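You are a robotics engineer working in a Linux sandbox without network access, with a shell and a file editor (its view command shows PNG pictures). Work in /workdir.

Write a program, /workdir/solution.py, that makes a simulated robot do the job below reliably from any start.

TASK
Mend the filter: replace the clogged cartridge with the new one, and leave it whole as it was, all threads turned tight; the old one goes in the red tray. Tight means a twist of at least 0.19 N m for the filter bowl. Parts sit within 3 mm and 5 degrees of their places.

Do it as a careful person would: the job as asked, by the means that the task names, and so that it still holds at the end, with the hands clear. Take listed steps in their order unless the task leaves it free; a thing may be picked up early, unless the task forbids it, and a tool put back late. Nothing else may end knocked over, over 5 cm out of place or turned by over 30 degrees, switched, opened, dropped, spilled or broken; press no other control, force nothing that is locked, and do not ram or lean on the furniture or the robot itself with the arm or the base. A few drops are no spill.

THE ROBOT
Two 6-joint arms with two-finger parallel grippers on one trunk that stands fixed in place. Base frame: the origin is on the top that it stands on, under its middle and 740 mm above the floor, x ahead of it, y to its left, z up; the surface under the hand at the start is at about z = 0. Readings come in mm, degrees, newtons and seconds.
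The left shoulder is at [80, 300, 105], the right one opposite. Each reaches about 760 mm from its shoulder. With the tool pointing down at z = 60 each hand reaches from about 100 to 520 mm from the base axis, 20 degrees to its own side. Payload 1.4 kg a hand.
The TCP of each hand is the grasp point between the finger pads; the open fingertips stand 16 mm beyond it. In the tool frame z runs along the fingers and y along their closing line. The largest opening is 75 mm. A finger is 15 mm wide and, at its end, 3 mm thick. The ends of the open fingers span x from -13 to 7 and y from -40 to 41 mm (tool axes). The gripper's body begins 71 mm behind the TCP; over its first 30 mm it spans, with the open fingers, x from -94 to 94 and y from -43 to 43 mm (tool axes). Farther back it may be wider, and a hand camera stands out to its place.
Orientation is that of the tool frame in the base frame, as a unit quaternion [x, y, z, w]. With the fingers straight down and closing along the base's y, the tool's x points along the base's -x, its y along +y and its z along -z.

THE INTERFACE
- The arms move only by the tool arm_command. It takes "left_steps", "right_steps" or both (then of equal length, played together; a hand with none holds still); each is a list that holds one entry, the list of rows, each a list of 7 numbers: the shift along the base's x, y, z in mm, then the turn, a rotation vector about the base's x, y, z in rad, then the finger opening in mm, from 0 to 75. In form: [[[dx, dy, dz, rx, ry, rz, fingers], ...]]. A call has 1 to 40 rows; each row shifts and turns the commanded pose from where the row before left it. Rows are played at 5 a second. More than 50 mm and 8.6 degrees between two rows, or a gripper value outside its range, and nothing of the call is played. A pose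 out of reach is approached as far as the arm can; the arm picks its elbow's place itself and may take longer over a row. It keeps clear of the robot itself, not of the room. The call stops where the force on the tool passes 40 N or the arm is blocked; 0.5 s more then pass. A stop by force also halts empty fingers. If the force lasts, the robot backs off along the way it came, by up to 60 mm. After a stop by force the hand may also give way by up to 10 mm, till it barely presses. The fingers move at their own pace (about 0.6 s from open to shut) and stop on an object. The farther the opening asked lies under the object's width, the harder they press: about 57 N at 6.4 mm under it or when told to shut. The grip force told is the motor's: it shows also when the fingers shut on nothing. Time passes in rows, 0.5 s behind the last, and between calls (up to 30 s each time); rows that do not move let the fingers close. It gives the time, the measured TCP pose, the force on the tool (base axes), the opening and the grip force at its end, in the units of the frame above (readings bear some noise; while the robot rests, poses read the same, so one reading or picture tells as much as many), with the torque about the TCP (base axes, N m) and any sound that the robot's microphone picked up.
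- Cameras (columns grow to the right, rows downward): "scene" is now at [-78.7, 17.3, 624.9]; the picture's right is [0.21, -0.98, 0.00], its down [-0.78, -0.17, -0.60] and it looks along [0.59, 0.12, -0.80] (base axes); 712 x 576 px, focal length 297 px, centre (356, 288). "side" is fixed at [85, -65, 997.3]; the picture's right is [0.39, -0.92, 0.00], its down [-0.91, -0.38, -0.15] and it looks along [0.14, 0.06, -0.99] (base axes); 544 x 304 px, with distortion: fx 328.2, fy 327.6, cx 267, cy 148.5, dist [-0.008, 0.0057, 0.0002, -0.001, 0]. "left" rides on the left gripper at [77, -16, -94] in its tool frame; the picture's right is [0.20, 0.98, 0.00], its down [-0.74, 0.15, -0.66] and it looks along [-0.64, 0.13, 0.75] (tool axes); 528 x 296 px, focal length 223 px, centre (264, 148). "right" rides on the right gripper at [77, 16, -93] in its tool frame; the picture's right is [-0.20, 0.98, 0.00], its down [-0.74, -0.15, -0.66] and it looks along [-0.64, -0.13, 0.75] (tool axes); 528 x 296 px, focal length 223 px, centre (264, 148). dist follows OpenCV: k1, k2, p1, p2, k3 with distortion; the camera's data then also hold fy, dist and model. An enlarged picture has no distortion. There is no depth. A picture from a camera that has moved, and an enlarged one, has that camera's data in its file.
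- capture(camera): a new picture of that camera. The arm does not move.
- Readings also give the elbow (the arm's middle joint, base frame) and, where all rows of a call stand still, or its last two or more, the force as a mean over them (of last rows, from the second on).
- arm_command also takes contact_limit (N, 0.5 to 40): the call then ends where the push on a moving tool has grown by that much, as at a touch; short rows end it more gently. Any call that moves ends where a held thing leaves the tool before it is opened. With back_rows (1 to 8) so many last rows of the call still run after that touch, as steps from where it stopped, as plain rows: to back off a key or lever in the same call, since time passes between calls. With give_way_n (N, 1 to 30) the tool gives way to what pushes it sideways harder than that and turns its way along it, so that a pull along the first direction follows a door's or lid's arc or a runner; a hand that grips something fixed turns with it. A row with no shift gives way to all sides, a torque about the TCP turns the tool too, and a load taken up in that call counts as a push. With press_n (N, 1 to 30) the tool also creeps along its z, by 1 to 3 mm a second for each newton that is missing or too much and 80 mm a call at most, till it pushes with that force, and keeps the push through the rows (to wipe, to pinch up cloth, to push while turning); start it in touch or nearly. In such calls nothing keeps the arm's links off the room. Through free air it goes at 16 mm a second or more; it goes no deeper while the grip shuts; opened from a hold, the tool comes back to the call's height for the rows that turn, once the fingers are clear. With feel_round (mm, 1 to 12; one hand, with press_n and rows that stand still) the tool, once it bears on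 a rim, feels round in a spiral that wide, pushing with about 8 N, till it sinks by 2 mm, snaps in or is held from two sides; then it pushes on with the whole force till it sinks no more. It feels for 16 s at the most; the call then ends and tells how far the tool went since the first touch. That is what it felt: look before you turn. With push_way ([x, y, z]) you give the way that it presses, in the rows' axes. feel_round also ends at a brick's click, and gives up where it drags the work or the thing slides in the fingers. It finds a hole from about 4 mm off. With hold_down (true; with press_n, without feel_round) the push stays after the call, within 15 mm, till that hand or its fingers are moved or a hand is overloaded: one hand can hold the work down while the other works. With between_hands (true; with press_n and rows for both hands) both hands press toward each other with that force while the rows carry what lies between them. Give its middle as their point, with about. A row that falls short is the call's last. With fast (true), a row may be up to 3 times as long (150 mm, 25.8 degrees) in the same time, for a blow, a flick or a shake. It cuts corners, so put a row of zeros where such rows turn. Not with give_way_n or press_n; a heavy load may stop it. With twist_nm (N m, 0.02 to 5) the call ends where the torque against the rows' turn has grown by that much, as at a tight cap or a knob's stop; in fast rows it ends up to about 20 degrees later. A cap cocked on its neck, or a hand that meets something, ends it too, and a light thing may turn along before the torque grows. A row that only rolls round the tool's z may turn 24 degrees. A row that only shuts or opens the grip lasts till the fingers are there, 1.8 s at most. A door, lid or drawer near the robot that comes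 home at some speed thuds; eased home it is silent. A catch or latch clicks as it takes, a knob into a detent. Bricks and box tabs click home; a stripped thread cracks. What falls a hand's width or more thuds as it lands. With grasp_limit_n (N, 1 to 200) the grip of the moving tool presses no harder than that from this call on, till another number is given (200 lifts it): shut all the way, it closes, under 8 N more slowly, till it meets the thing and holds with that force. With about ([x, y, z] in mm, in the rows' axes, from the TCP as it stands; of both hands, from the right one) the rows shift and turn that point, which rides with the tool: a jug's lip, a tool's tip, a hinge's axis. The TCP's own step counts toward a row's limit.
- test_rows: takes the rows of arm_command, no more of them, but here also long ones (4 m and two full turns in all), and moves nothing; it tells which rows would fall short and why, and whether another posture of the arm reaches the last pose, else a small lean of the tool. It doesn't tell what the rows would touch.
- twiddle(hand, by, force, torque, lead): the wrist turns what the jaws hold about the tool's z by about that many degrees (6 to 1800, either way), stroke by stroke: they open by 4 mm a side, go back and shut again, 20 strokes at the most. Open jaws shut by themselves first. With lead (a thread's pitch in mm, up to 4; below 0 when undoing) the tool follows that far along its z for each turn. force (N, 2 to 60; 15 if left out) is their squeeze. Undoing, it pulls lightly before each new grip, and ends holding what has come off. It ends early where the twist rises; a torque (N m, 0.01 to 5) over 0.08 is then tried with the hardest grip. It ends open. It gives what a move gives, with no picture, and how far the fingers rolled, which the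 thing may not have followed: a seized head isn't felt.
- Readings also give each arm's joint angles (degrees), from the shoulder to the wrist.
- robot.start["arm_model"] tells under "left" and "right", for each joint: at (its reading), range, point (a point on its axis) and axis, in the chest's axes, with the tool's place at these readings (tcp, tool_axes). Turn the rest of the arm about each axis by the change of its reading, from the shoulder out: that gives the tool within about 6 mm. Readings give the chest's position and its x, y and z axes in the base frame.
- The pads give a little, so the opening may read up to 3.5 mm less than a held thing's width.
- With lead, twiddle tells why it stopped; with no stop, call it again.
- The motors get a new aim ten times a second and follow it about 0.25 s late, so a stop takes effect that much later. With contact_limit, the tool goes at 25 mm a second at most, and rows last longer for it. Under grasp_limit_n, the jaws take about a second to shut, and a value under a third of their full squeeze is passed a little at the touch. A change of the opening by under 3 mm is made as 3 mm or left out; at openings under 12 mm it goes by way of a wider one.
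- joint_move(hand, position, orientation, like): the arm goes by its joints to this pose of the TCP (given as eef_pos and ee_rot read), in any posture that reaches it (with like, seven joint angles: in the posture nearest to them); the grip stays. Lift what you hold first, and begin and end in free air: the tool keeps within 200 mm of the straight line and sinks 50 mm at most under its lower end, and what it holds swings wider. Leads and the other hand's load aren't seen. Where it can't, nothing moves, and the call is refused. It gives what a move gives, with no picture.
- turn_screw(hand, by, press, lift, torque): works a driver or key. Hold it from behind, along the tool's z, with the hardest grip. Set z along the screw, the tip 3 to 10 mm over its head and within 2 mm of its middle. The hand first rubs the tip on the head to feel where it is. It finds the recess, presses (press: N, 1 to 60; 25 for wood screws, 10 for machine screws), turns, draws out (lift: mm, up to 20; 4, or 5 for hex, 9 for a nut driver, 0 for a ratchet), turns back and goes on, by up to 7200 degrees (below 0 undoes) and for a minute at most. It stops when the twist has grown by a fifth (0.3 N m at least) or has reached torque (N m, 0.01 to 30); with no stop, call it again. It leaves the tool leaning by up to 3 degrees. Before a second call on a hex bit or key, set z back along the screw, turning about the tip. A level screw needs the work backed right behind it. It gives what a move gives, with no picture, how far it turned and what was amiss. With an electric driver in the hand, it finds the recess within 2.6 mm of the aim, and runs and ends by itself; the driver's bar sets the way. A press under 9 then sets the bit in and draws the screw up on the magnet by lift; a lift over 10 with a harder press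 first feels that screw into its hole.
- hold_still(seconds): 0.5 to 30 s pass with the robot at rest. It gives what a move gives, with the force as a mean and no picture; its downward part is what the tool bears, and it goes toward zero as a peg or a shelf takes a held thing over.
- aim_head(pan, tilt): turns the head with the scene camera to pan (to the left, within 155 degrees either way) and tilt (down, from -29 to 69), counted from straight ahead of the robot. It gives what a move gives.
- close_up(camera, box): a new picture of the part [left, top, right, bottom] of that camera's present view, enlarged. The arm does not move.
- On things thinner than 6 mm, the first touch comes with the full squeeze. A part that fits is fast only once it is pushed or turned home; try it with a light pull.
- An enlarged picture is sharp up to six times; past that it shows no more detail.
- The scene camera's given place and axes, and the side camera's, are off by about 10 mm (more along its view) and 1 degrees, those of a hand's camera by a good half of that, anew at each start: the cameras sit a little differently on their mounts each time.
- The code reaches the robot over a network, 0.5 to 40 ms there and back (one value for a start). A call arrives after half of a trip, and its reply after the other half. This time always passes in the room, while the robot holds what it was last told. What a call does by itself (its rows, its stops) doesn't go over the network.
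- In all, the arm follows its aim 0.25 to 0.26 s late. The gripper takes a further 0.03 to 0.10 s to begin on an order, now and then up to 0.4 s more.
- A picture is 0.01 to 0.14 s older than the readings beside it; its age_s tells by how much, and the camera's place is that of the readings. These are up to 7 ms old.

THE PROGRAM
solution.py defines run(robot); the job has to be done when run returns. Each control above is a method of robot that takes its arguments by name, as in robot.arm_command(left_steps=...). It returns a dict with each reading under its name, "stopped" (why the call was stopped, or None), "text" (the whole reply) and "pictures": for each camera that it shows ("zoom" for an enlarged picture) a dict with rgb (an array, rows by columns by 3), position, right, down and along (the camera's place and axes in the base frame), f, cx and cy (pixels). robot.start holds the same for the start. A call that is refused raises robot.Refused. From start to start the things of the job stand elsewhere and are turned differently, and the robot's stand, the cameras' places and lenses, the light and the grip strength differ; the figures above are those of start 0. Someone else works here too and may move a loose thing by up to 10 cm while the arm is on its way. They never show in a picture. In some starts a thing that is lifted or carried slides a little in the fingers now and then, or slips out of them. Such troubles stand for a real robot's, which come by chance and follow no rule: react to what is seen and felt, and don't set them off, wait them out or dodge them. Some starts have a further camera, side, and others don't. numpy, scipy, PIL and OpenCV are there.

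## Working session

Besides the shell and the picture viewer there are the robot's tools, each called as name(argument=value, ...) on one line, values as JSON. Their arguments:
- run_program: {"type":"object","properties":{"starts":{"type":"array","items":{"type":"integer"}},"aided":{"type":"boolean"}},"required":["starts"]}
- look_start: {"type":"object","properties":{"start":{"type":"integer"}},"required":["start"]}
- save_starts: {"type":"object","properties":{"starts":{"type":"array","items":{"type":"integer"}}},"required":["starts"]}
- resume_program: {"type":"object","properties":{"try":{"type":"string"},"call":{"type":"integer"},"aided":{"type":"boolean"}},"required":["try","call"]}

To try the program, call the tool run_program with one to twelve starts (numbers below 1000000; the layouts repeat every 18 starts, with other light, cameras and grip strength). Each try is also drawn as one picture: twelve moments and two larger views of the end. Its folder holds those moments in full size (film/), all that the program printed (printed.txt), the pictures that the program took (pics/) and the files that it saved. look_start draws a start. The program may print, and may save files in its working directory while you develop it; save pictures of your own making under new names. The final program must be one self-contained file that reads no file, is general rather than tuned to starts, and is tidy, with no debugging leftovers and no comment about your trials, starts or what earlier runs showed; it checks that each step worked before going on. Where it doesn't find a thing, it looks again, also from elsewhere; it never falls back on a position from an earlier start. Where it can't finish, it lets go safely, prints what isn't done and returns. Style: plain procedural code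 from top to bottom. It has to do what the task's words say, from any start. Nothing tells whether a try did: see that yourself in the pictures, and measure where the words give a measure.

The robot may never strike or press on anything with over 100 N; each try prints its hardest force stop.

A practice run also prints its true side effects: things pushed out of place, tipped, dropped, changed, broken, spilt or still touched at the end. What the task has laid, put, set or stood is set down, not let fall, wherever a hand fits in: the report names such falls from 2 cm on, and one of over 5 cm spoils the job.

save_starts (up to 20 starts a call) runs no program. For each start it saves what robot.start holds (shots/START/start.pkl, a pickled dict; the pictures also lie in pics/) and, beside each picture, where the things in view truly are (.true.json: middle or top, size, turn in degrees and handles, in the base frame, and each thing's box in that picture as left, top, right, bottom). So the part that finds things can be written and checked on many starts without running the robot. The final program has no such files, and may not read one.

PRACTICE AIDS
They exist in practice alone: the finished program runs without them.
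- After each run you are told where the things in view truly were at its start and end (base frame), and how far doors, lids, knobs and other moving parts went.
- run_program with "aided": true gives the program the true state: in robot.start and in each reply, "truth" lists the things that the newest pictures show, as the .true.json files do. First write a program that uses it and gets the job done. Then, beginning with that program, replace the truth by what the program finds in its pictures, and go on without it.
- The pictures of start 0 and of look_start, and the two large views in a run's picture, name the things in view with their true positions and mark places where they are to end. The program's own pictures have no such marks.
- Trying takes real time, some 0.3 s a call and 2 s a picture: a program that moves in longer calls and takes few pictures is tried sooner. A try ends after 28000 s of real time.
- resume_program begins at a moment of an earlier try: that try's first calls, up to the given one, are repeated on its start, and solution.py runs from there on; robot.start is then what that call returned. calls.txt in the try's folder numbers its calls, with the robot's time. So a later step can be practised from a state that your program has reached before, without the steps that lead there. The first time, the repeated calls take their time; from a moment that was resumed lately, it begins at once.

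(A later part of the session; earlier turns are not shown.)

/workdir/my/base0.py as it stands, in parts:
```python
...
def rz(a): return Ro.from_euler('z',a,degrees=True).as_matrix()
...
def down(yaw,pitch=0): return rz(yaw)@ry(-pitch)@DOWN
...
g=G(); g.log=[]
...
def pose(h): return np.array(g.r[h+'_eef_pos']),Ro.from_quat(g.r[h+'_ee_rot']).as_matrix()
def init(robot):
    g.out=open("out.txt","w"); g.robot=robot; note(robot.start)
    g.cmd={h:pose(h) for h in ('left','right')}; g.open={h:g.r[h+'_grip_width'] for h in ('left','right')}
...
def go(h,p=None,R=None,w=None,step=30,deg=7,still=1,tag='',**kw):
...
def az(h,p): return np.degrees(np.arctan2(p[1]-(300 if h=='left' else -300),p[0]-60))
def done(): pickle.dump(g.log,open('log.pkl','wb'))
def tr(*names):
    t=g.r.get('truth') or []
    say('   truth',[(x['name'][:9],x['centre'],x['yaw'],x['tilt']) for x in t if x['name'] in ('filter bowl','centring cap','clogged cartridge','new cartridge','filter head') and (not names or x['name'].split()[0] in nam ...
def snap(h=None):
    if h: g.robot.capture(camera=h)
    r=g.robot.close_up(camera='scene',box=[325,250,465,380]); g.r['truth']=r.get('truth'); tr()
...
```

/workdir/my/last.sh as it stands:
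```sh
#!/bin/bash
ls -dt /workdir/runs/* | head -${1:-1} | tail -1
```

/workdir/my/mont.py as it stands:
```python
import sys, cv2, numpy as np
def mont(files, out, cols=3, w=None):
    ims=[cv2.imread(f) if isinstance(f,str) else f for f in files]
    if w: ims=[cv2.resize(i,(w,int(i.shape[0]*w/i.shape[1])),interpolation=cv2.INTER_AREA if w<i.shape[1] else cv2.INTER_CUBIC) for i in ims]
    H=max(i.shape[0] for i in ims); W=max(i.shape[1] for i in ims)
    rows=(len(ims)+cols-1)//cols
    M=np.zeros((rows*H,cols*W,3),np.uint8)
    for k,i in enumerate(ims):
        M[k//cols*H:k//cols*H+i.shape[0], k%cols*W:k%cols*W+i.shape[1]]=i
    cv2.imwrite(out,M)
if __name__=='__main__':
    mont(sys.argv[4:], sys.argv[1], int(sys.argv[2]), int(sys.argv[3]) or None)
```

```bash
cd /workdir; d=$(my/last.sh); echo $d; sed 's/ q \[[^]]*\]//' $d/out.txt | grep -v -e ^open -e ^relax -e ^back
```

```text
/workdir/runs/006_start0
grip t 17.2 p [256.3   0.6 103.8] err [-0.8 -4.7 -3.2] [-1.7  0.6  0.3] F [-1.4, -2.1, -0.5] T [0.17, -0.08, -0.06] w 55.5 21.0 
turn t 18.3 p [255.6   1.4 103.9] err [-1.5 -3.9 -3.1] [-1.5  0.7 -1.5] F [-2.6, -2.8, -0.1] T [0.35, -0.14, -0.29] w 55.5 21.0 
turn t 19.6 p [255.3   1.7 104. ] err [-1.8 -3.6 -3. ] [-1.4  0.7 -2.5] F [-1.2, -1.3, -0.2] T [-0.03, -0.05, -0.33] w 55.5 20.6 
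turn t 20.7 p [255.5   1.8 103.9] err [-1.6 -3.5 -3.1] [-1.2  1.  -2.6] F [-1.6, -1.8, 0.7] T [0.09, -0.07, -0.39] w 55.5 20.2 
turn t 22.6 p [255.8   1.9 103.9] err [-1.3 -3.4 -3.1] [-1.   0.8 -2.6] F [-0.9, -1.6, 0.2] T [0.35, 0.06, -0.3] w 55.2 22.2 
turn t 23.9 p [256.1   2.  103.9] err [-1.  -3.3 -3.1] [-1.   0.8 -2.3] F [-1.1, -1.3, 0.3] T [-0.05, -0.01, -0.25] w 55.2 22.2 
turn t 25.2 p [256.2   2.2 103.9] err [-0.9 -3.1 -3.1] [-1.   0.8 -1.9] F [-0.5, -0.8, 0.2] T [-0.04, 0.01, -0.22] w 55.2 22.7 
turn t 27.1 p [256.3   4.8 105.7] err [-0.8 -0.5 -1.8] [-0.5  0.1 -0.7] F [-0.3, -0.3, 0.4] T [-0.02, -0.06, -0.05] w 55.2 22.2 
turn t 29.2 p [255.    5.9 107.4] err [-2.1  0.6 -0.6] [-0.2  0.  -1.1] F [-2.2, 0.5, 0.5] T [0.22, -0.3, -0.09] w 55.2 22.2 
pull t 30.3 p [254.9   5.4 107.7] err [-2.2  0.1 -5.3] [-0.3  0.1 -1.1] F [-2.1, -1.8, -2.8] T [0.14, -0.29, -0.01] w 55.2 22.0 
   truth [('filter bo', [250.0, 0.0, 99.0], 27.0, 0), ('filter he', [250.0, 0.0, 42.0], -90.0, 0)]
grip t 35.6 p [256.5   1.  103.6] err [-0.6 -4.3 -3.4] [-1.7  0.5  0.4] F [0.1, 0.5, 0.1] T [-0.08, -0.02, 0.03] w 54.9 22.4 
turn t 37.7 p [256.7   3.6 105.4] err [-0.4 -1.7 -2.1] [-0.5  0.1 -1.1] F [-1.5, -1.3, 0.2] T [-0.09, -0.24, -0.05] w 54.6 21.2 
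turn t 40.4 p [255.1   5.4 107.2] err [-2.   0.1 -0.8] [ 0.   0.2 -0.8] F [-0.7, 1.8, 1.8] T [-0.18, 0.11, -0.06] w 54.6 22.3 
pull t 41.5 p [255.1   5.  107.4] err [-2.  -0.3 -5.6] [-0.1  0.2 -0.6] F [-1.5, 0.2, -2.0] T [-0.04, -0.03, -0.05] w 54.6 21.8 
   truth [('filter bo', [250.0, 0.0, 100.0], 148.0, 0), ('filter he', [250.0, 0.0, 42.0], -90.0, 0)]
grip t 46.9 p [256.6   1.5 103.5] err [-0.5 -3.8 -3.5] [-1.6  0.5  0.4] F [-1.3, -1.8, -0.1] T [0.04, 0.0, 0.07] w 54.9 20.0 
turn t 49.0 p [256.8   4.1 106. ] err [-0.3 -1.2 -1.5] [-0.3 -0.1 -0.7] F [1.3, 0.5, 0.6] T [0.03, -0.1, -0.07] w 54.6 22.5 
turn t 51.2 p [255.    5.9 107.1] err [-2.1  0.6 -0.9] [ 0.3 -0.  -0.8] F [-1.7, 2.1, 1.3] T [0.1, -0.25, 0.03] w 54.6 21.6 
pull t 52.3 p [254.8   5.5 107.3] err [-2.3  0.2 -5.7] [ 0.2  0.  -0.8] F [-1.3, -1.3, -3.3] T [0.13, -0.28, 0.01] w 54.6 21.1 
   truth [('filter bo', [250.0, 0.0, 101.0], -94.0, 0), ('filter he', [250.0, 0.0, 42.0], -90.0, 0)]
grip t 57.8 p [256.4   1.2 103.6] err [-0.7 -4.1 -3.4] [-1.4  0.3  0.2] F [-0.4, 1.4, -0.5] T [-0.18, -0.02, 0.03] w 55.5 21.4 
turn t 59.9 p [256.6   3.6 105.5] err [-0.5 -1.7 -2. ] [ 0.  -0.  -0.6] F [-1.5, -0.7, -0.6] T [-0.09, -0.21, -0.05] w 55.5 20.5 
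turn t 62.0 p [255.5   5.7 107.4] err [-1.6  0.4 -0.6] [ 0.   0.2 -0.7] F [-1.4, 0.1, 1.3] T [0.13, -0.38, -0.05] w 55.2 22.4 
pull t 63.1 p [255.4   5.4 107.6] err [-1.7  0.1 -5.4] [-0.1  0.2 -0.6] F [-0.7, -1.2, -2.7] T [0.16, -0.36, -0.04] w 55.2 22.5 
   truth [('filter bo', [250.0, 0.0, 102.0], 25.0, 0), ('filter he', [250.0, 0.0, 42.0], -90.0, 0)]
grip t 68.4 p [256.9   1.  103.4] err [-0.2 -4.3 -3.6] [-1.3  0.3  0.3] F [-1.0, -2.0, 0.7] T [0.01, -0.08, -0.01] w 55.2 21.3 
turn t 70.5 p [256.9   4.5 105.6] err [-0.2 -0.8 -1.9] [-0.4  0.  -0.7] F [-1.0, 0.0, 0.8] T [-0.08, -0.13, -0.05] w 55.2 21.1 
turn t 72.6 p [255.3   5.8 107.4] err [-1.8  0.5 -0.6] [ 0.3  0.3 -1. ] F [0.1, 2.1, 2.9] T [-0.2, 0.24, -0.05] w 55.2 20.7 
pull t 73.7 p [255.3   5.3 107.6] err [-1.8  0.  -5.4] [ 0.1  0.3 -0.7] F [-1.4, -1.0, -1.4] T [0.01, -0.14, -0.07] w 55.2 20.7 
   truth [('filter bo', [251.0, 0.0, 103.0], 144.0, 0), ('filter he', [250.0, 0.0, 42.0], -90.0, 0)]
grip t 79.0 p [256.1   1.4 104.1] err [-1.  -3.9 -2.9] [-1.3  0.2  0.3] F [0.4, -0.4, 0.4] T [-0.09, -0.02, 0.01] w 54.6 21.7 
turn t 81.1 p [256.2   3.7 106.1] err [-0.9 -1.6 -1.4] [-0.2 -0.  -0.7] F [-1.9, -1.6, -0.6] T [0.03, -0.15, -0.07] w 54.6 21.8 
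turn t 83.2 p [255.4   5.2 107.8] err [-1.7 -0.1 -0.2] [ 0.2 -0.1 -1. ] F [-0.3, 0.5, 1.6] T [-0.01, -0.23, -0.05] w 54.6 20.7 
pull t 84.3 p [255.5   4.6 108.4] err [-1.6 -0.7 -4.6] [ 0.1 -0.  -1. ] F [-1.8, -0.8, -6.1] T [0.08, -0.31, -0.05] w 54.6 21.3 
   truth [('filter bo', [251.0, 0.0, 104.0], -97.0, 0), ('filter he', [251.0, 0.0, 42.0], -90.0, 0)]
grip t 89.6 p [257.    1.3 104.1] err [-0.1 -4.  -2.9] [-1.2  0.3  0.2] F [0.3, 0.0, -0.5] T [-0.04, 0.01, 0.0] w 55.2 21.0 
turn t 91.7 p [256.8   4.8 106.1] err [-0.3 -0.5 -1.4] [ 0.2 -0.1 -0.9] F [-1.3, -0.4, -0.6] T [-0.11, -0.2, -0.05] w 55.2 20.8 
turn t 93.8 p [255.3   6.1 107.9] err [-1.8  0.8 -0.1] [ 0.5  0.2 -1. ] F [-0.1, 0.8, 2.0] T [0.13, -0.23, -0.03] w 55.2 20.0 
pull t 94.9 p [255.    5.8 108.1] err [-2.1  0.5 -4.9] [ 0.3  0.3 -1. ] F [-1.7, -2.4, -3.7] T [0.24, -0.34, 0.01] w 55.2 20.9 
   truth [('filter bo', [251.0, 1.0, 105.0], 22.0, 0), ('filter he', [251.0, 1.0, 42.0], -90.0, 0)]
grip t 100.2 p [257.3   1.2 102.8] err [ 0.2 -4.1 -4.2] [-1.2  0.1  0.3] F [0.7, -0.4, 0.5] T [-0.12, -0.03, -0.04] w 55.5 20.4 
turn t 102.3 p [257.    4.5 104.9] err [-0.1 -0.8 -2.6] [-0.1 -0.2 -0.7] F [-1.1, -0.4, 0.1] T [-0.02, -0.15, -0.08] w 55.2 22.6 
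turn t 104.4 p [255.2   6.2 106.4] err [-1.9  0.9 -1.6] [ 0.5  0.3 -0.8] F [-0.1, 1.4, 0.3] T [-0.03, -0.15, -0.08] w 55.2 21.9 
pull t 105.5 p [255.1   5.8 106.6] err [-2.   0.5 -6.4] [ 0.2  0.3 -0.7] F [-1.8, -1.1, -3.0] T [0.17, -0.27, -0.05] w 55.2 22.2 
   truth [('filter bo', [251.0, 1.0, 106.0], 142.0, 0), ('filter he', [251.0, 1.0, 42.0], -90.0, 0)]
grip t 110.9 p [256.1   2.2 102.8] err [-1.  -3.1 -4.2] [-1.3 -0.   0.6] F [-1.0, -3.4, -0.6] T [-0.02, 0.0, 0.01] w 54.6 21.7 
turn t 113.0 p [256.8   4.6 105. ] err [-0.3 -0.7 -2.5] [-0.1  0.  -0.8] F [-1.7, -1.5, 0.1] T [0.04, -0.17, -0.05] w 54.6 21.5 
turn t 115.1 p [255.3   5.9 106.8] err [-1.8  0.6 -1.2] [ 0.3  0.2 -0.3] F [-0.5, 1.4, 1.3] T [-0.13, -0.08, -0.06] w 54.2 20.6 
pull t 116.2 p [255.2   5.3 107.1] err [-1.9  0.  -5.9] [ 0.2  0.3 -0.2] F [-2.0, -1.6, -1.6] T [0.11, -0.25, -0.01] w 54.2 21.2 
   truth [('filter bo', [251.0, 1.0, 107.0], -98.0, 0), ('filter he', [251.0, 1.0, 42.0], -90.0, 0)]
```

```bash
cd /workdir; tail -5 runs/006_start0/calls.txt | tr '\n' ';'; cat my/base0.py > solution.py; cat >> solution.py <<'E'
def run(robot):
    init(robot); h='right'; g.open[h]=0
    E=Ro.from_rotvec(-np.radians([0.55,2.25,-1.2])).as_matrix()
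    ax=E@[0,0,1]; C=np.array([250.,0,0]); a=az(h,C)
    p=np.array([257.,5.4,107.2]); R=E@down(a)
    rot=lambda a:Ro.from_rotvec(ax*np.radians(a)).as_matrix()@R
    g.cmd[h]=(p+[0,0,6],rot(60))
    for k in range(6):
        go(h,p+[0,0,12],still=2,tag='pull')
        go(h,p+[0,0,18],still=2,tag='pull')
        r=robot.capture(camera=h); g.r['truth']=r['truth']; tr('bowl','head')
        if pose(h)[0][2]-p[2]>10: break
        go(h,p+[0,0,1],still=1,tag='relax')
        go(h,w=70,still=0,tag='open')
        go(h,p,rot(-60),deg=20,w=70,tag='back')
        go(h,w=0,still=0,grasp_limit_n=25,tag='grip')
        go(h,p+[0,0,1],rot(60),deg=10,still=2,tag='turn')
    snap(h)
    done()
E
```

```text
90 115.1 s arm_command;91 116.2 s arm_command;92 116.2 s capture;93 117.2 s arm_command;94 118.1 s arm_command;
```

resume_program(try="006_start0", call=77, aided=true)

```text
start 0: the program ran to its end; ended at 162 s after 50 calls; force stops 0; side effects: filter bowl is still touched; picture: runs/007_start0/film.png
truly, at the start (base frame, mm): new cartridge middle [211.0, -148.0, 47.0], turned 58.0 degrees; centring cap middle [250.0, 0.0, 126.0], turned -90.0 degrees; filter bowl middle [250.0, 0.0, 98.0], turned -90.0 degrees; clogged cartridge middle [250.0, 0.0, 91.0], turned -90.0 degrees; scrap tray top [260.0, 205.0, 16.0], turned -90.0 degrees; teal t-shirt middle [389.0, -408.0, 29.0], its own corners (two of the hem, then the upper outer ends) [[443.0, -392.0, 1.0], [431.0, -455.0, 1.0], [397.0, -508.0, 2.0], [344.0, -392.0, 1.0]], the middle of its top edge [394.0, -462.0, 27.0], 21% lying open; red tray middle [260.0, 205.0, 27.0], turned -90.0 degrees; yellow t-shirt middle [476.0, 456.0, 35.0], its own corners (two of the hem, then the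 upper outer ends) [[572.0, 470.0, 2.0], [485.0, 490.0, 2.0], [400.0, 523.0, 1.0], [515.0, 369.0, 1.0]], the middle of its top edge [390.0, 406.0, 9.0], 22% lying open; filter leaflet middle [567.0, 15.0, 133.0], turned -89.0 degrees; filter parts board middle [295.0, 0.0, 12.0], turned -90.0 degrees; filter head middle [250.0, 0.0, 42.0], turned -90.0 degrees
truly, at the end (base frame, mm): new cartridge middle [211.0, -148.0, 47.0], turned 58.0 degrees; centring cap middle [250.0, 1.0, 126.0], turned -90.0 degrees; filter bowl middle [251.0, 1.0, 106.0], turned -38.0 degrees; clogged cartridge middle [250.0, 1.0, 91.0], turned -90.0 degrees; scrap tray top [260.0, 205.0, 16.0], turned -90.0 degrees; filter head middle [251.0, 1.0, 42.0], turned -90.0 degrees; filter parts board middle [296.0, 0.0, 12.0], turned -90.0 degrees; red tray middle [260.0, 205.0, 27.0], turned -90.0 degrees; yellow t-shirt middle [476.0, 456.0, 35.0], its own corners (two of the hem, then the upper outer ends) [[572.0, 470.0, 2.0], [485.0, 490.0, 2.0], [400.0, 523.0, 1.0], [515.0, 369.0, 1.0]], the middle of its top edge [390.0, 406.0, 9.0], 22% lying open; filter leaflet middle [567.0, 15.0, 133.0], turned -89.0 degrees; teal t-shirt middle [389.0, -408.0, 29.0], its own corners (two of the hem, then the upper outer ends) [[443.0, -392.0, 1.0], [431.0, -455.0, 1.0], [397.0, -508.0, 2.0], [344.0, -392.0, 1.0]], the middle of its top edge [394.0, -462.0, 27.0], 21% lying open
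```

```bash
cd /workdir; d=$(my/last.sh); echo $d; sed 's/ q \[[^]]*\]//' $d/out.txt | grep -v -e ^open -e ^relax -e ^back; tail -4 $d/calls.txt
```

```text
/workdir/runs/007_start0
pull t 97.0 p [255.4   5.7 108.4] err [ -1.6   0.3 -10.8] [ 0.3  0.4 -0.6] F [-1.4, -0.3, -2.8] T [0.02, -0.06, -0.03] w 55.2 22.5 
pull t 98.1 p [255.    5.3 108.6] err [ -2.   -0.1 -16.6] [-0.2  0.7 -0.6] F [-1.0, -2.2, -5.5] T [0.16, -0.28, 0.02] w 55.2 22.5 
   truth [('filter bo', [251.0, 1.0, 105.0], 23.0, 0), ('filter he', [251.0, 1.0, 42.0], -90.0, 0)]
grip t 103.3 p [256.2   1.3  98.3] err [-0.8 -4.1 -8.9] [-0.9  0.3  0.1] F [-0.8, -1.7, 0.0] T [-0.1, -0.02, 0.03] w 55.5 20.8 
turn t 106.7 p [255.5   5.3 102. ] err [-1.5 -0.1 -6.2] [ 0.1  0.4 -1. ] F [-1.8, 1.0, 1.0] T [0.16, -0.3, -0.04] w 55.2 21.7 
pull t 107.8 p [255.6   4.6 102.8] err [ -1.4  -0.8 -16.4] [-0.7  0.8 -0.8] F [-2.1, -1.8, -5.7] T [0.2, -0.35, -0.09] w 55.2 21.8 
pull t 108.9 p [255.6   4.3 103.2] err [ -1.4  -1.1 -22. ] [-0.9  1.  -0.7] F [-2.1, -3.0, -9.6] T [0.05, -0.3, -0.09] w 55.2 22.3 
   truth [('filter bo', [251.0, 1.0, 106.0], 142.0, 0), ('filter he', [251.0, 1.0, 42.0], -90.0, 0)]
grip t 114.4 p [256.4   1.5  98.3] err [-0.6 -3.9 -8.9] [-0.9  0.2  0.2] F [0.4, -2.1, -0.2] T [-0.06, -0.03, -0.03] w 54.6 22.5 
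turn t 117.7 p [255.3   5.9 102.6] err [-1.7  0.5 -5.6] [ 0.3  0.3 -1.1] F [-1.3, 0.8, 1.7] T [0.22, -0.43, -0.08] w 54.2 22.2 
pull t 118.8 p [255.8   5.1 103.1] err [ -1.2  -0.3 -16.1] [-0.5  0.6 -1. ] F [-2.2, -2.3, -5.0] T [0.25, -0.39, -0.05] w 54.2 22.3 
pull t 119.9 p [255.9   4.9 103.5] err [ -1.1  -0.5 -21.7] [-0.6  0.7 -1. ] F [-1.5, -2.7, -7.8] T [0.18, -0.3, -0.01] w 54.2 22.1 
   truth [('filter bo', [251.0, 1.0, 107.0], -98.0, 0), ('filter he', [251.0, 1.0, 42.0], -90.0, 0)]
grip t 125.2 p [256.6   1.4  98.8] err [-0.4 -4.  -8.4] [-1.   0.2  0.2] F [0.2, -0.2, -0.3] T [0.02, 0.01, 0.05] w 55.2 20.4 
turn t 128.5 p [255.1   6.2 102. ] err [-1.9  0.8 -6.2] [ 0.7  0.9 -0.9] F [0.1, 1.9, 1.7] T [0.04, 0.04, -0.02] w 55.2 22.6 
pull t 129.6 p [256.2   5.8 110.7] err [-0.8  0.4 -8.5] [ 0.4  0.7 -0.6] F [-1.1, -1.0, -0.7] T [0.04, 0.0, -0.01] w 55.2 22.7 
pull t 130.7 p [256.1   6.  116.6] err [-0.9  0.6 -8.6] [ 0.4  0.7 -0.4] F [-0.6, -1.0, -0.7] T [0.05, 0.03, 0.01] w 55.2 22.4 
   truth [('filter bo', [252.0, 1.0, 122.0], 22.0, 1), ('filter he', [251.0, 1.0, 42.0], -90.0, 0)]
grip t 136.0 p [256.6   1.9  98.6] err [-0.4 -3.5 -8.6] [-0.9 -0.   0.1] F [-0.4, 0.4, -1.1] T [-0.1, 0.01, -0.03] w 55.5 22.2 
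turn t 138.3 p [269.7  33.  100.8] err [12.7 27.6 -7.4] [  9.6   0.1 -53.2] F [1.5, 1.0, 1.4] T [-0.04, 0.15, -0.03] w 30.7 4.8 stopped in row 7 (right hand): the held thing left the tool; the commanded pose is now the measured one
pull t 140.1 p [273.1  37.2 110. ] err [16.1 31.8 -9.2] [ 10.8  -0.2 -53.2] F [-0.6, -1.2, -2.2] T [-0.06, 0.02, -0.01] w 0.0 43.6 
pull t 141.2 p [272.8  36.4 115.1] err [ 15.8  31.  -10.1] [ 10.7  -0.1 -53.2] F [0.7, 0.1, -1.7] T [-0.04, 0.04, 0.01] w 0.0 43.5 
   truth [('filter bo', [251.0, 0.0, 107.0], 19.0, 0), ('filter he', [251.0, 0.0, 42.0], -90.0, 0)]
grip t 146.7 p [252.8   6.7  97.6] err [-4.2  1.3 -9.6] [ -6.2  -5.  -51.9] F [-2.4, -0.5, 1.3] T [0.17, -0.44, -0.03] w 55.5 21.7 
turn t 150.5 p [253.9   1.3  99.6] err [-3.1 -4.1 -8.6] [  0.6  -0.2 -53.9] F [-3.2, -3.8, -2.0] T [0.03, -0.12, -0.05] w 54.6 22.7 
pull t 151.6 p [253.9   1.7 100.1] err [ -3.1  -3.7 -19.1] [ -0.1  -0.2 -53.9] F [-3.8, -7.7, -7.3] T [0.08, 0.05, -0.04] w 54.6 22.4 
pull t 152.8 p [254.1   1.9 100.6] err [ -2.9  -3.5 -24.6] [ -1.2  -0.2 -53.9] F [-2.8, -6.9, -10.1] T [0.01, -0.01, -0.04] w 54.6 21.8 
   truth [('filter bo', [251.0, 1.0, 106.0], -15.0, 0), ('filter he', [251.0, 1.0, 42.0], -90.0, 0)]
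grip t 158.4 p [253.7   5.1  97.6] err [-3.3 -0.3 -9.6] [ -6.   -5.2 -52.1] F [-0.9, -2.2, -0.2] T [0.62, -0.36, 0.01] w 55.5 22.1 
turn t 161.7 p [254.8   2.8  98.5] err [-2.2 -2.6 -9.7] [  1.3  -0.2 -53.8] F [-3.4, -4.4, -1.7] T [-0.11, -0.2, -0.07] w 54.6 21.5 
   truth [('new cartr', [211.0, -148.0, 47.0], 58.0, 0), ('centring ', [250.0, 1.0, 126.0], -90.0, 0), ('filter bo', [251.0, 1.0, 106.0], -38.0, 0), ('clogged c', [250.0, 1.0, 91.0], -90.0, 0), ('filter he', [251.0, 1.0, 42.0], -90.0, 0)]
124 158.4 s arm_command
125 161.7 s arm_command
126 161.7 s capture
127 161.8 s close_up
```

```bash
cd /workdir; grep -n " 130.7 s" runs/007_start0/calls.txt; cat my/base0.py > solution.py; cat >> solution.py <<'E'
def run(robot):
    init(robot); h='right'; g.open[h]=0
    E=Ro.from_rotvec(-np.radians([0.55,2.25,-1.2])).as_matrix()
    ax=E@[0,0,1]; C=np.array([250.,0,0]); a=az(h,C)
    p,R=pose(h); off=np.array([7.,5.4,-2.6])
    go(h,p+[0,0,30],step=10,tag='lift',contact_limit=10); snap(h)
    L=Ro.from_rotvec(rz(a)@[0,-np.radians(12),0]).as_matrix()
    go(h,p+[0,0,70]-rz(a)@[8,0,0],L@R,step=10,tag='lift',contact_limit=10); snap(h)
    go(h,[345,-110,190],down(30,12),step=20,tag='away'); snap(h)
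    go(h,[345,-110,120],E@down(30,0),step=20,tag='down'); snap(h)
    go(h,[345,-110,40],step=5,tag='down',contact_limit=4); g.cmd[h]=pose(h); snap(h)
    go(h,w=75,still=2,tag='open'); 
    go(h,[345,-110,150],step=20,tag='up'); snap(h)
    go(h,C+rz(a)@[-60,0,180],down(a,5),tag='back'); snap(h)
    robot.close_up(camera=h,box=[176,70,352,170])
    robot.close_up(camera='scene',box=[345,280,465,380])
    go(h,C+off+[0,0,160],E@down(a,2),tag='over2'); snap(h)
    go(h,C+off+[0,0,132],E@down(a,0),step=10,tag='down',contact_limit=10); snap(h)
    go(h,w=0,still=0,grasp_limit_n=20,tag='grip'); snap(h)
    for z in (137,142,147,152,157,162):
        go(h,C+off+[0,0,z],still=2,tag='pull')
    snap(h)
    done()
E
```

```text
103:103 130.7 s arm_command
104:104 130.7 s capture
```

resume_program(try="007_start0", call=103, aided=true)

```text
start 0: the program ran to its end; ended at 161 s after 41 calls; force stops 0; side effects: centring cap is still touched; picture: runs/008_start0/film.png
truly, at the start (base frame, mm): new cartridge middle [211.0, -148.0, 47.0], turned 58.0 degrees; centring cap middle [250.0, 0.0, 126.0], turned -90.0 degrees; filter bowl middle [250.0, 0.0, 98.0], turned -90.0 degrees; clogged cartridge middle [250.0, 0.0, 91.0], turned -90.0 degrees; scrap tray top [260.0, 205.0, 16.0], turned -90.0 degrees; teal t-shirt middle [389.0, -408.0, 29.0], its own corners (two of the hem, then the upper outer ends) [[443.0, -392.0, 1.0], [431.0, -455.0, 1.0], [397.0, -508.0, 2.0], [344.0, -392.0, 1.0]], the middle of its top edge [394.0, -462.0, 27.0], 21% lying open; red tray middle [260.0, 205.0, 27.0], turned -90.0 degrees; yellow t-shirt middle [476.0, 456.0, 35.0], its own corners (two of the hem, then the upper outer ends) [[572.0, 470.0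, 2.0], [485.0, 490.0, 2.0], [400.0, 523.0, 1.0], [515.0, 369.0, 1.0]], the middle of its top edge [390.0, 406.0, 9.0], 22% lying open; filter leaflet middle [567.0, 15.0, 133.0], turned -89.0 degrees; filter parts board middle [295.0, 0.0, 12.0], turned -90.0 degrees; filter head middle [250.0, 0.0, 42.0], turned -90.0 degrees
truly, at the end (base frame, mm): new cartridge middle [211.0, -148.0, 47.0], turned 58.0 degrees; centring cap middle [250.0, -1.0, 142.0], turned -90.0 degrees; filter bowl middle [341.0, -111.0, 53.0], turned -65.0 degrees; clogged cartridge middle [250.0, 0.0, 107.0], turned -90.0 degrees; scrap tray top [260.0, 205.0, 16.0], turned -90.0 degrees; filter head middle [251.0, 1.0, 42.0], turned -90.0 degrees; filter parts board middle [295.0, 0.0, 12.0], turned -90.0 degrees; red tray middle [260.0, 205.0, 27.0], turned -90.0 degrees; yellow t-shirt middle [476.0, 456.0, 35.0], its own corners (two of the hem, then the upper outer ends) [[572.0, 470.0, 2.0], [485.0, 490.0, 2.0], [400.0, 523.0, 1.0], [515.0, 369.0, 1.0]], the middle of its top edge [390.0, 406.0, 9.0], 22% lying open; filter leaflet middle [567.0, 15.0, 133.0], turned -89.0 degrees; teal t-shirt middle [389.0, -408.0, 29.0], its own corners (two of the hem, then the upper outer ends) [[443.0, -392.0, 1.0], [431.0, -455.0, 1.0], [397.0, -508.0, 2.0], [344.0, -392.0, 1.0]], the middle of its top edge [394.0, -462.0, 27.0], 21% lying open
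```

```bash
cd /workdir; d=$(my/last.sh); echo $d; sed 's/ q \[[^]]*\]//; s/(.new cartr[^)]*),//; s/, (.filter he[^)]*)//' $d/out.txt | grep -v -e ^open -e ^relax ; tail -2 $d/calls.txt; ls $d/pics/*.png | xargs -n1 basename| tr '\n' ' '; python3 my/mont.py my/m.png 3 528 $(ls $d/pics/[1-9][0-9][0-9]_right.png | tail -12)
```

```text
/workdir/runs/008_start0
lift t 132.6 p [257.3   6.7 147.5] err [1.3 0.7 0.9] [ 0.1 -0.1  0. ] F [0.7, 1.1, 0.1] T [0.03, 0.05, 0.0] w 55.2 22.3 
   truth [ ('centring ', [251.0, 1.0, 126.0], -90.0, 0), ('filter bo', [253.0, 2.0, 152.0], 22.0, 1), ('clogged c', [251.0, 1.0, 91.0], -90.0, 0)]
lift t 135.1 p [252.7  -1.4 185. ] err [ 1.  -0.6 -1.6] [-0.9  0.   0.5] F [0.2, 1.0, 0.1] T [0.0, -0.02, -0.02] w 55.2 22.6 
   truth [ ('centring ', [251.0, 1.0, 126.0], -90.0, 0), ('filter bo', [247.0, -8.0, 189.0], 22.0, 10), ('clogged c', [251.0, 1.0, 91.0], -90.0, 0)]
away t 138.4 p [ 346.2 -111.9  191.9] err [ 1.2 -1.9  1.9] [-0.9 -0.   0.7] F [-0.5, 0.2, -0.4] T [-0.01, -0.01, 0.03] w 55.2 22.5 
   truth [ ('centring ', [251.0, 1.0, 126.0], -90.0, 0), ('filter bo', [338.0, -113.0, 201.0], -65.0, 11), ('clogged c', [251.0, 1.0, 91.0], -90.0, 0)]
down t 139.9 p [ 346.1 -111.4  124. ] err [ 1.1 -1.4  4. ] [-0.2  0.4  0.2] F [0.1, -0.9, -0.5] T [0.01, 0.04, -0.01] w 55.2 22.6 
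   truth [ ('centring ', [251.0, 1.0, 126.0], -90.0, 0), ('filter bo', [340.0, -112.0, 133.0], -65.0, 1), ('clogged c', [251.0, 1.0, 91.0], -90.0, 0)]
down t 143.9 p [ 346.9 -110.    44. ] err [1.9 0.  4. ] [0.  0.2 0.3] F [0.0, 0.7, 1.4] T [-0.02, 0.01, -0.02] w 55.2 22.9 
   truth [ ('centring ', [251.0, 1.0, 126.0], -90.0, 0), ('filter bo', [341.0, -112.0, 53.0], -65.0, 1), ('clogged c', [251.0, 1.0, 91.0], -90.0, 0)]
up t 147.1 p [ 345.2 -111.6  148.5] err [ 0.2 -1.6 -1.5] [-0.2 -0.2  0.1] F [-1.3, -0.9, -1.7] T [0.08, -0.02, 0.0] w 75.0 0.1 
   truth [ ('centring ', [251.0, 1.0, 126.0], -90.0, 0), ('filter bo', [341.0, -111.0, 53.0], -65.0, 0), ('clogged c', [251.0, 1.0, 91.0], -90.0, 0)]
back t 148.9 p [217.6 -50.8 176.7] err [-0.3 -0.1 -3.3] [-0.5 -0.3  0.1] F [0.0, 0.0, -0.7] T [0.02, 0.03, 0.0] w 75.0 0.1 
   truth [ ('centring ', [251.0, 1.0, 126.0], -90.0, 0), ('filter bo', [341.0, -111.0, 53.0], -65.0, 0), ('clogged c', [251.0, 1.0, 91.0], -90.0, 0)]
over2 t 150.2 p [256.6   4.6 153.9] err [-0.4 -0.8 -3.5] [-0.1 -0.2 -0.3] F [-1.1, -1.3, -0.5] T [0.04, 0.03, -0.01] w 75.0 0.1 
   truth [ ('centring ', [251.0, 1.0, 126.0], -90.0, 0), ('filter bo', [341.0, -111.0, 53.0], -65.0, 0), ('clogged c', [251.0, 1.0, 91.0], -90.0, 0)]
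down t 152.1 p [257.    4.4 129.3] err [ 0.  -1.  -0.1] [-0.3 -0.2  0.1] F [0.3, -0.8, -0.2] T [0.0, 0.04, -0.01] w 75.0 0.1 
   truth [ ('centring ', [251.0, 1.0, 126.0], -90.0, 0), ('filter bo', [341.0, -111.0, 53.0], -65.0, 0), ('clogged c', [251.0, 1.0, 91.0], -90.0, 0)]
grip t 155.3 p [257.    4.9 127.8] err [ 0.  -0.5 -1.6] [-0.3 -0.2  0.1] F [-1.3, -2.9, -0.2] T [0.03, -0.03, -0.04] w 39.4 16.5 
   truth [ ('centring ', [251.0, 0.0, 126.0], -90.0, 0), ('filter bo', [341.0, -111.0, 53.0], -65.0, 0), ('clogged c', [251.0, 0.0, 91.0], -90.0, 0)]
pull t 156.5 p [257.3   3.9 132. ] err [ 0.3 -1.5 -2.4] [-0.3 -0.2  0.1] F [-0.3, -1.0, -1.6] T [0.02, -0.03, 0.0] w 39.4 17.3 
pull t 157.6 p [257.1   4.2 137.6] err [ 0.1 -1.2 -1.8] [-0.1 -0.3 -0. ] F [-0.4, 0.0, -0.9] T [-0.01, -0.03, -0.03] w 39.4 16.9 
pull t 158.7 p [257.1   4.5 142.2] err [ 0.1 -0.9 -2.2] [-0.2 -0.2  0.1] F [-0.6, -1.6, -1.4] T [-0.01, -0.01, 0.02] w 39.4 17.0 
pull t 159.4 p [256.8   4.2 142.5] err [-0.2 -1.2 -6.9] [-0.2 -0.1  0.1] F [-0.4, -2.1, -0.5] T [0.03, -0.01, 0.01] w 39.4 17.0 
pull t 160.5 p [256.7   3.3 144.3] err [ -0.3  -2.1 -10.1] [ 0.1 -0.5 -0. ] F [-1.0, -0.6, -0.7] T [0.03, 0.0, 0.0] w 39.4 16.4 
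pull t 161.2 p [256.7   3.4 144.3] err [ -0.3  -2.  -15.1] [ 0.1 -0.5 -0. ] F [0.3, -0.2, -0.9] T [0.02, 0.01, -0.01] w 39.4 16.5 
   truth [ ('centring ', [250.0, -1.0, 142.0], -90.0, 0), ('filter bo', [341.0, -111.0, 53.0], -65.0, 0), ('clogged c', [250.0, 0.0, 107.0], -90.0, 0)]
143 161.3 s capture
144 161.3 s close_up
132_right.png 133_zoom.png 135_right.png 136_zoom.png 139_right.png 140_zoom.png 142_right.png 143_zoom.png 145_right.png 146_zoom.png 150_right.png 151_zoom.png 153_right.png 154_zoom.png 155_zoom.png 156_zoom.png 158_right.png 159_zoom.png 161_right.png 162_zoom.png 165_right.png 166_zoom.png 173_right.png 174_zoom.png 
```

View /workdir/my/m.png

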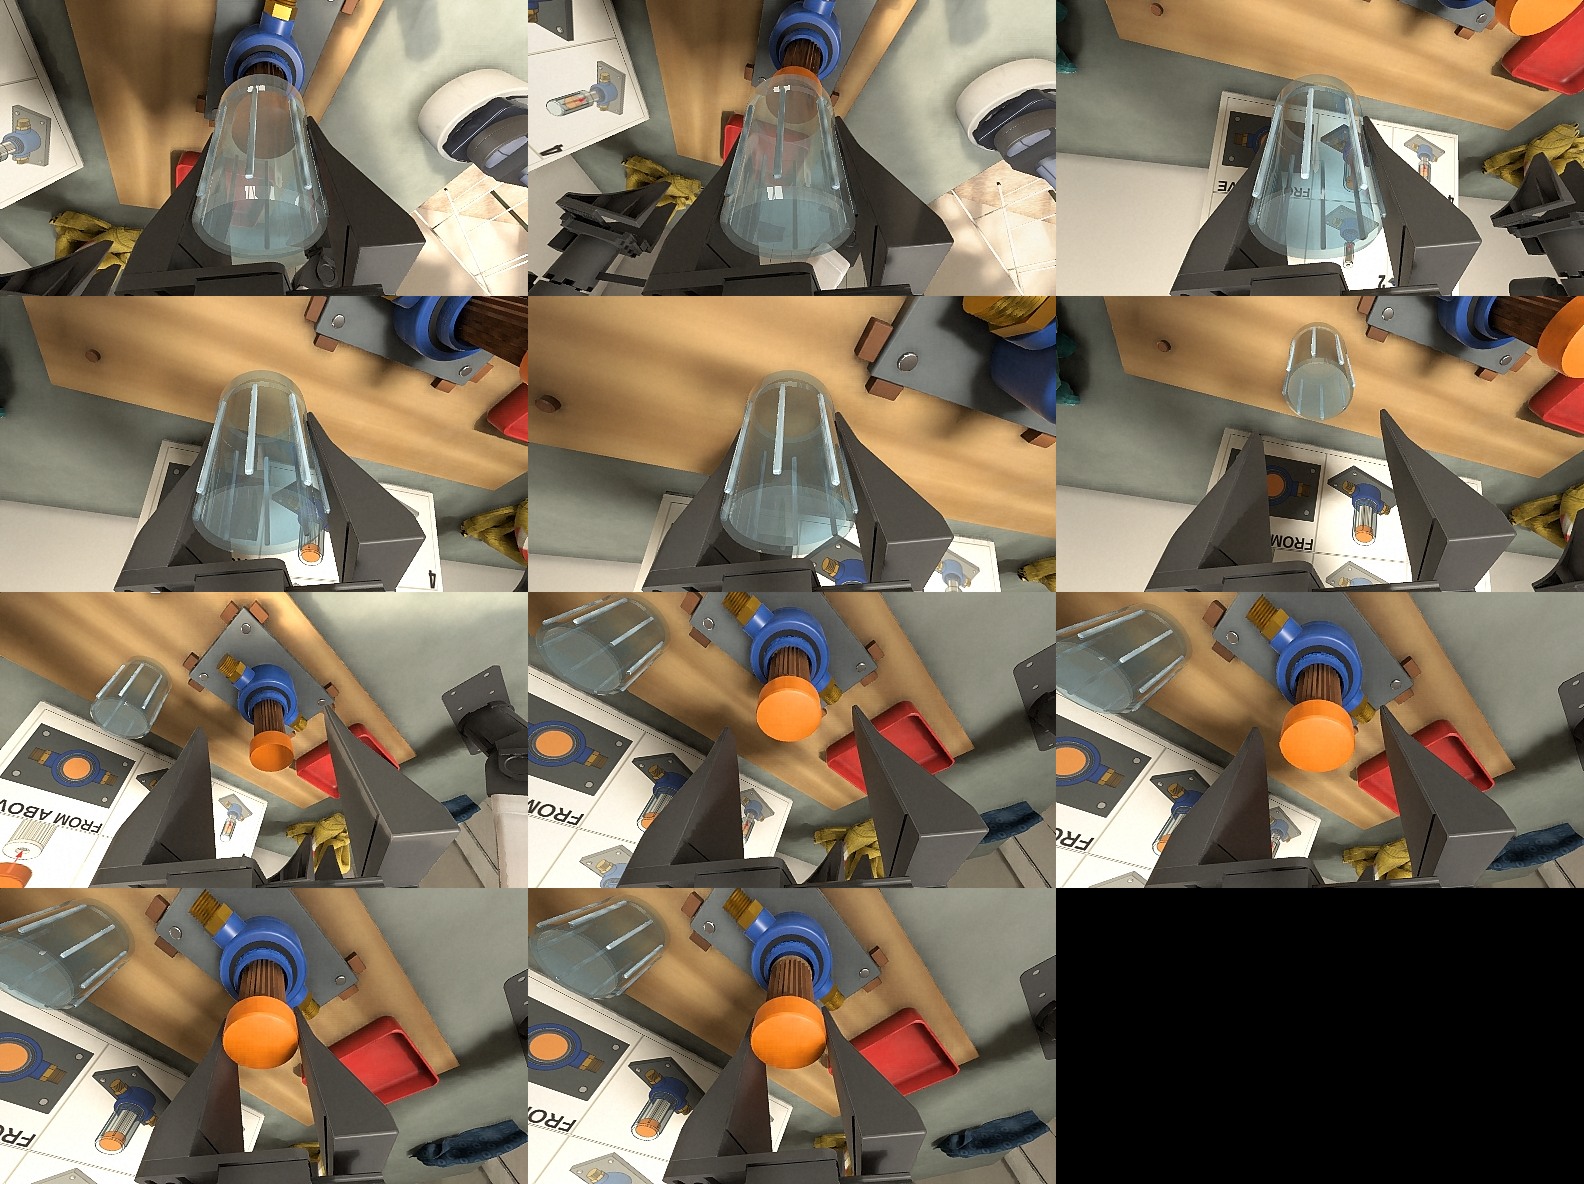

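```bash
cd /workdir; cat my/base0.py > solution.py; cat >> solution.py <<'E'
def run(robot):
    init(robot); h='right'; g.open[h]=0
    E=Ro.from_rotvec(-np.radians([0.55,2.25,-1.2])).as_matrix()
    C=np.array([250.,0,0]); a=az(h,C); off=np.array([7.,5.4,-2.6])
    g.cmd[h]=(C+off+[0,0,162],E@down(a,0))
    go(h,C+off+[0,0,170]+rz(a)@[-8,0,0],E@down(a,8),step=5,deg=2,tag='lift',contact_limit=8); snap(h)
    go(h,C+off+[0,0,200]+rz(a)@[-20,0,0],E@down(a,18),step=10,tag='lift',contact_limit=8); snap(h)
    go(h,[260,-150,200],E@down(60,70),step=20,tag='away'); snap(h)
    L='left'; b=az(L,C)
    go(L,[330,280,190],down(0,20),tag='up')
    go(L,C+rz(b)@[-60,0,180],down(b,5),tag='back'); snap(L)
    robot.close_up(camera=L,box=[200,50,330,123])
    go(L,C+rz(b)@[-60,0,120],down(b,10),tag='back'); snap(L)
    robot.close_up(camera=L,box=[200,70,330,143])
    go(L,C+rz(b)@[-70,0,130],down(-90,60),tag='back'); snap(L)
    robot.close_up(camera='scene',box=[250,200,520,420])
    go(L,C+[0,150,130],down(-90,90),tag='back'); snap(L)
    robot.close_up(camera='scene',box=[200,200,470,420])
    robot.capture(camera=h)
    robot.close_up(camera='scene',box=[345,290,455,380])
    done()
E
```

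```text
(no output)
```

resume_program(try="008_start0", call=142, aided=true)

```text
start 0: the program ran to its end; ended at 177 s after 28 calls; force stops 0; side effects: centring cap is still touched; picture: runs/009_start0/film.png
truly, at the start (base frame, mm): new cartridge middle [211.0, -148.0, 47.0], turned 58.0 degrees; centring cap middle [250.0, 0.0, 126.0], turned -90.0 degrees; filter bowl middle [250.0, 0.0, 98.0], turned -90.0 degrees; clogged cartridge middle [250.0, 0.0, 91.0], turned -90.0 degrees; scrap tray top [260.0, 205.0, 16.0], turned -90.0 degrees; teal t-shirt middle [389.0, -408.0, 29.0], its own corners (two of the hem, then the upper outer ends) [[443.0, -392.0, 1.0], [431.0, -455.0, 1.0], [397.0, -508.0, 2.0], [344.0, -392.0, 1.0]], the middle of its top edge [394.0, -462.0, 27.0], 21% lying open; red tray middle [260.0, 205.0, 27.0], turned -90.0 degrees; yellow t-shirt middle [476.0, 456.0, 35.0], its own corners (two of the hem, then the upper outer ends) [[572.0, 470.0, 2.0], [485.0, 490.0, 2.0], [400.0, 523.0, 1.0], [515.0, 369.0, 1.0]], the middle of its top edge [390.0, 406.0, 9.0], 22% lying open; filter leaflet middle [567.0, 15.0, 133.0], turned -89.0 degrees; filter parts board middle [295.0, 0.0, 12.0], turned -90.0 degrees; filter head middle [250.0, 0.0, 42.0], turned -90.0 degrees
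truly, at the end (base frame, mm): new cartridge middle [211.0, -148.0, 47.0], turned 58.0 degrees; centring cap middle [251.0, -158.0, 182.0], turned -54.0 degrees; filter bowl middle [341.0, -111.0, 53.0], turned -65.0 degrees; clogged cartridge middle [266.0, -128.0, 171.0], turned -54.0 degrees; scrap tray top [260.0, 205.0, 16.0], turned -90.0 degrees; red tray middle [260.0, 205.0, 27.0], turned -90.0 degrees; filter head middle [251.0, 1.0, 42.0], turned -90.0 degrees; filter parts board middle [295.0, 0.0, 12.0], turned -90.0 degrees; teal t-shirt middle [389.0, -408.0, 29.0], its own corners (two of the hem, then the upper outer ends) [[443.0, -392.0, 1.0], [431.0, -455.0, 1.0], [397.0, -508.0, 2.0], [344.0, -392.0, 1.0]], the middle of its top edge [394.0, -462.0, 27.0], 21% lying open; filter leaflet middle [567.0, 15.0, 133.0], turned -89.0 degrees; yellow t-shirt middle [476.0, 456.0, 35.0], its own corners (two of the hem, then the upper outer ends) [[572.0, 470.0, 2.0], [485.0, 490.0, 2.0], [400.0, 523.0, 1.0], [515.0, 369.0, 1.0]], the middle of its top edge [390.0, 406.0, 9.0], 22% lying open
```

```bash
cd /workdir; d=$(my/last.sh); echo $d; sed 's/(.new cartr[^)]*),//; s/, (.filter he[^)]*)//' $d/out.txt | grep -v -e ^open -e ^relax ; ls $d/pics/*.png | xargs -n1 basename| tr '\n' ' '
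```

```text
/workdir/runs/009_start0
lift t 162.8 p [252.   -4.4 152.5] err [ -0.7  -3.  -14.9] [-0.3 -0.2 -0. ] F [0.3, 1.3, -0.1] T [-0.01, -0.01, 0.0] w 39.4 16.8 q [58.3 20.3 73.5 77.6 92.5 -0.8] 
   truth [ ('centring ', [245.0, -9.0, 150.0], -89.0, 8), ('filter bo', [341.0, -111.0, 53.0], -65.0, 0), ('clogged c', [247.0, -5.0, 116.0], -89.0, 8)]
lift t 164.8 p [246.6 -15.1 181.9] err [  0.3  -3.6 -15.5] [-0.4 -0.3 -0.1] F [1.1, 1.4, 0.2] T [0.0, 0.01, 0.04] w 39.4 16.8 q [58.1  8.7 81.8 70.8 92.4 -1.4] 
   truth [ ('centring ', [238.0, -19.0, 179.0], -87.0, 18), ('filter bo', [341.0, -111.0, 53.0], -65.0, 0), ('clogged c', [244.0, -10.0, 146.0], -87.0, 18)]
away t 167.1 p [ 260.1 -154.   184.3] err [  0.1  -4.  -15.7] [ 0.2  0.3 -0.7] F [0.4, 0.4, 0.5] T [-0.07, 0.04, -0.05] w 39.4 16.9 q [ 10.7 -50.6 144.4  24.5  44.5 -23. ] 
   truth [ ('centring ', [251.0, -158.0, 182.0], -54.0, 71), ('filter bo', [341.0, -111.0, 53.0], -65.0, 0), ('clogged c', [266.0, -128.0, 171.0], -54.0, 71)]
up t 168.7 p [329.3 280.2 190.5] err [-0.7  0.2  0.5] [-0.   0.1  0.1] F [0.2, 1.5, 0.0] T [0.0, -0.02, -0.03] w 75.0 0.0 q [ 4.5 -7.4 96.3 71.3 91.6  4.3] 
back t 171.2 p [218.2  51.3 181.6] err [0.3 0.6 1.6] [-0.2 -0.1  0.2] F [-0.7, -0.5, -0.5] T [0.0, -0.02, 0.0] w 75.0 0.0 q [57.5 11.3 78.5 84.9 90.   0.2] 
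   truth [ ('centring ', [251.0, -158.0, 182.0], -54.0, 71), ('filter bo', [341.0, -111.0, 53.0], -65.0, 0), ('clogged c', [266.0, -128.0, 171.0], -54.0, 71)]
back t 172.3 p [219.   48.4 121. ] err [ 1.1 -2.3  1. ] [0.3 0.  0.2] F [1.3, -0.9, 0.5] T [0.04, 0.02, 0.0] w 75.0 0.3 q [57.8  6.1 98.2 66.  90.2  0.3] 
   truth [ ('centring ', [251.0, -158.0, 182.0], -54.0, 71), ('filter bo', [341.0, -111.0, 53.0], -65.0, 0), ('clogged c', [266.0, -128.0, 171.0], -54.0, 71)]
back t 174.9 p [212.5  57.8 131.2] err [-0.  -1.3  1.2] [0.2 0.  0.2] F [-0.7, 0.1, 0.9] T [0.02, -0.01, 0.0] w 75.0 0.2 q [ 38.4 -29.6 140.5  22.1  47.5 -32.2] 
   truth [ ('centring ', [251.0, -158.0, 182.0], -54.0, 71), ('filter bo', [341.0, -111.0, 53.0], -65.0, 0), ('clogged c', [266.0, -128.0, 171.0], -54.0, 71)]
back t 176.6 p [241.9 136.  128. ] err [ -8.1 -14.   -2. ] [4.8 0.2 0.2] F [-2.3, -1.1, -1.2] T [-0.02, 0.03, 0.03] w 75.0 0.0 q [  0.6 -18.4 144.7  44.4   4.9 -80.6] 
   truth [ ('centring ', [251.0, -158.0, 182.0], -54.0, 71), ('filter bo', [341.0, -111.0, 53.0], -65.0, 0), ('clogged c', [266.0, -128.0, 171.0], -54.0, 71)]
176_right.png 177_zoom.png 180_right.png 181_zoom.png 183_right.png 184_zoom.png 187_left.png 188_zoom.png 189_zoom.png 191_left.png 192_zoom.png 193_zoom.png 196_left.png 197_zoom.png 198_zoom.png 200_left.png 201_zoom.png 202_zoom.png 203_right.png 204_zoom.png 
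```

```bash
cd /workdir; d=runs/009_start0/pics; python3 my/mont.py my/m.png 3 620 $d/{193_zoom,189_zoom,196_left,198_zoom,202_zoom,204_zoom,200_left,203_right,191_left}.png
```

```text
(no output)
```

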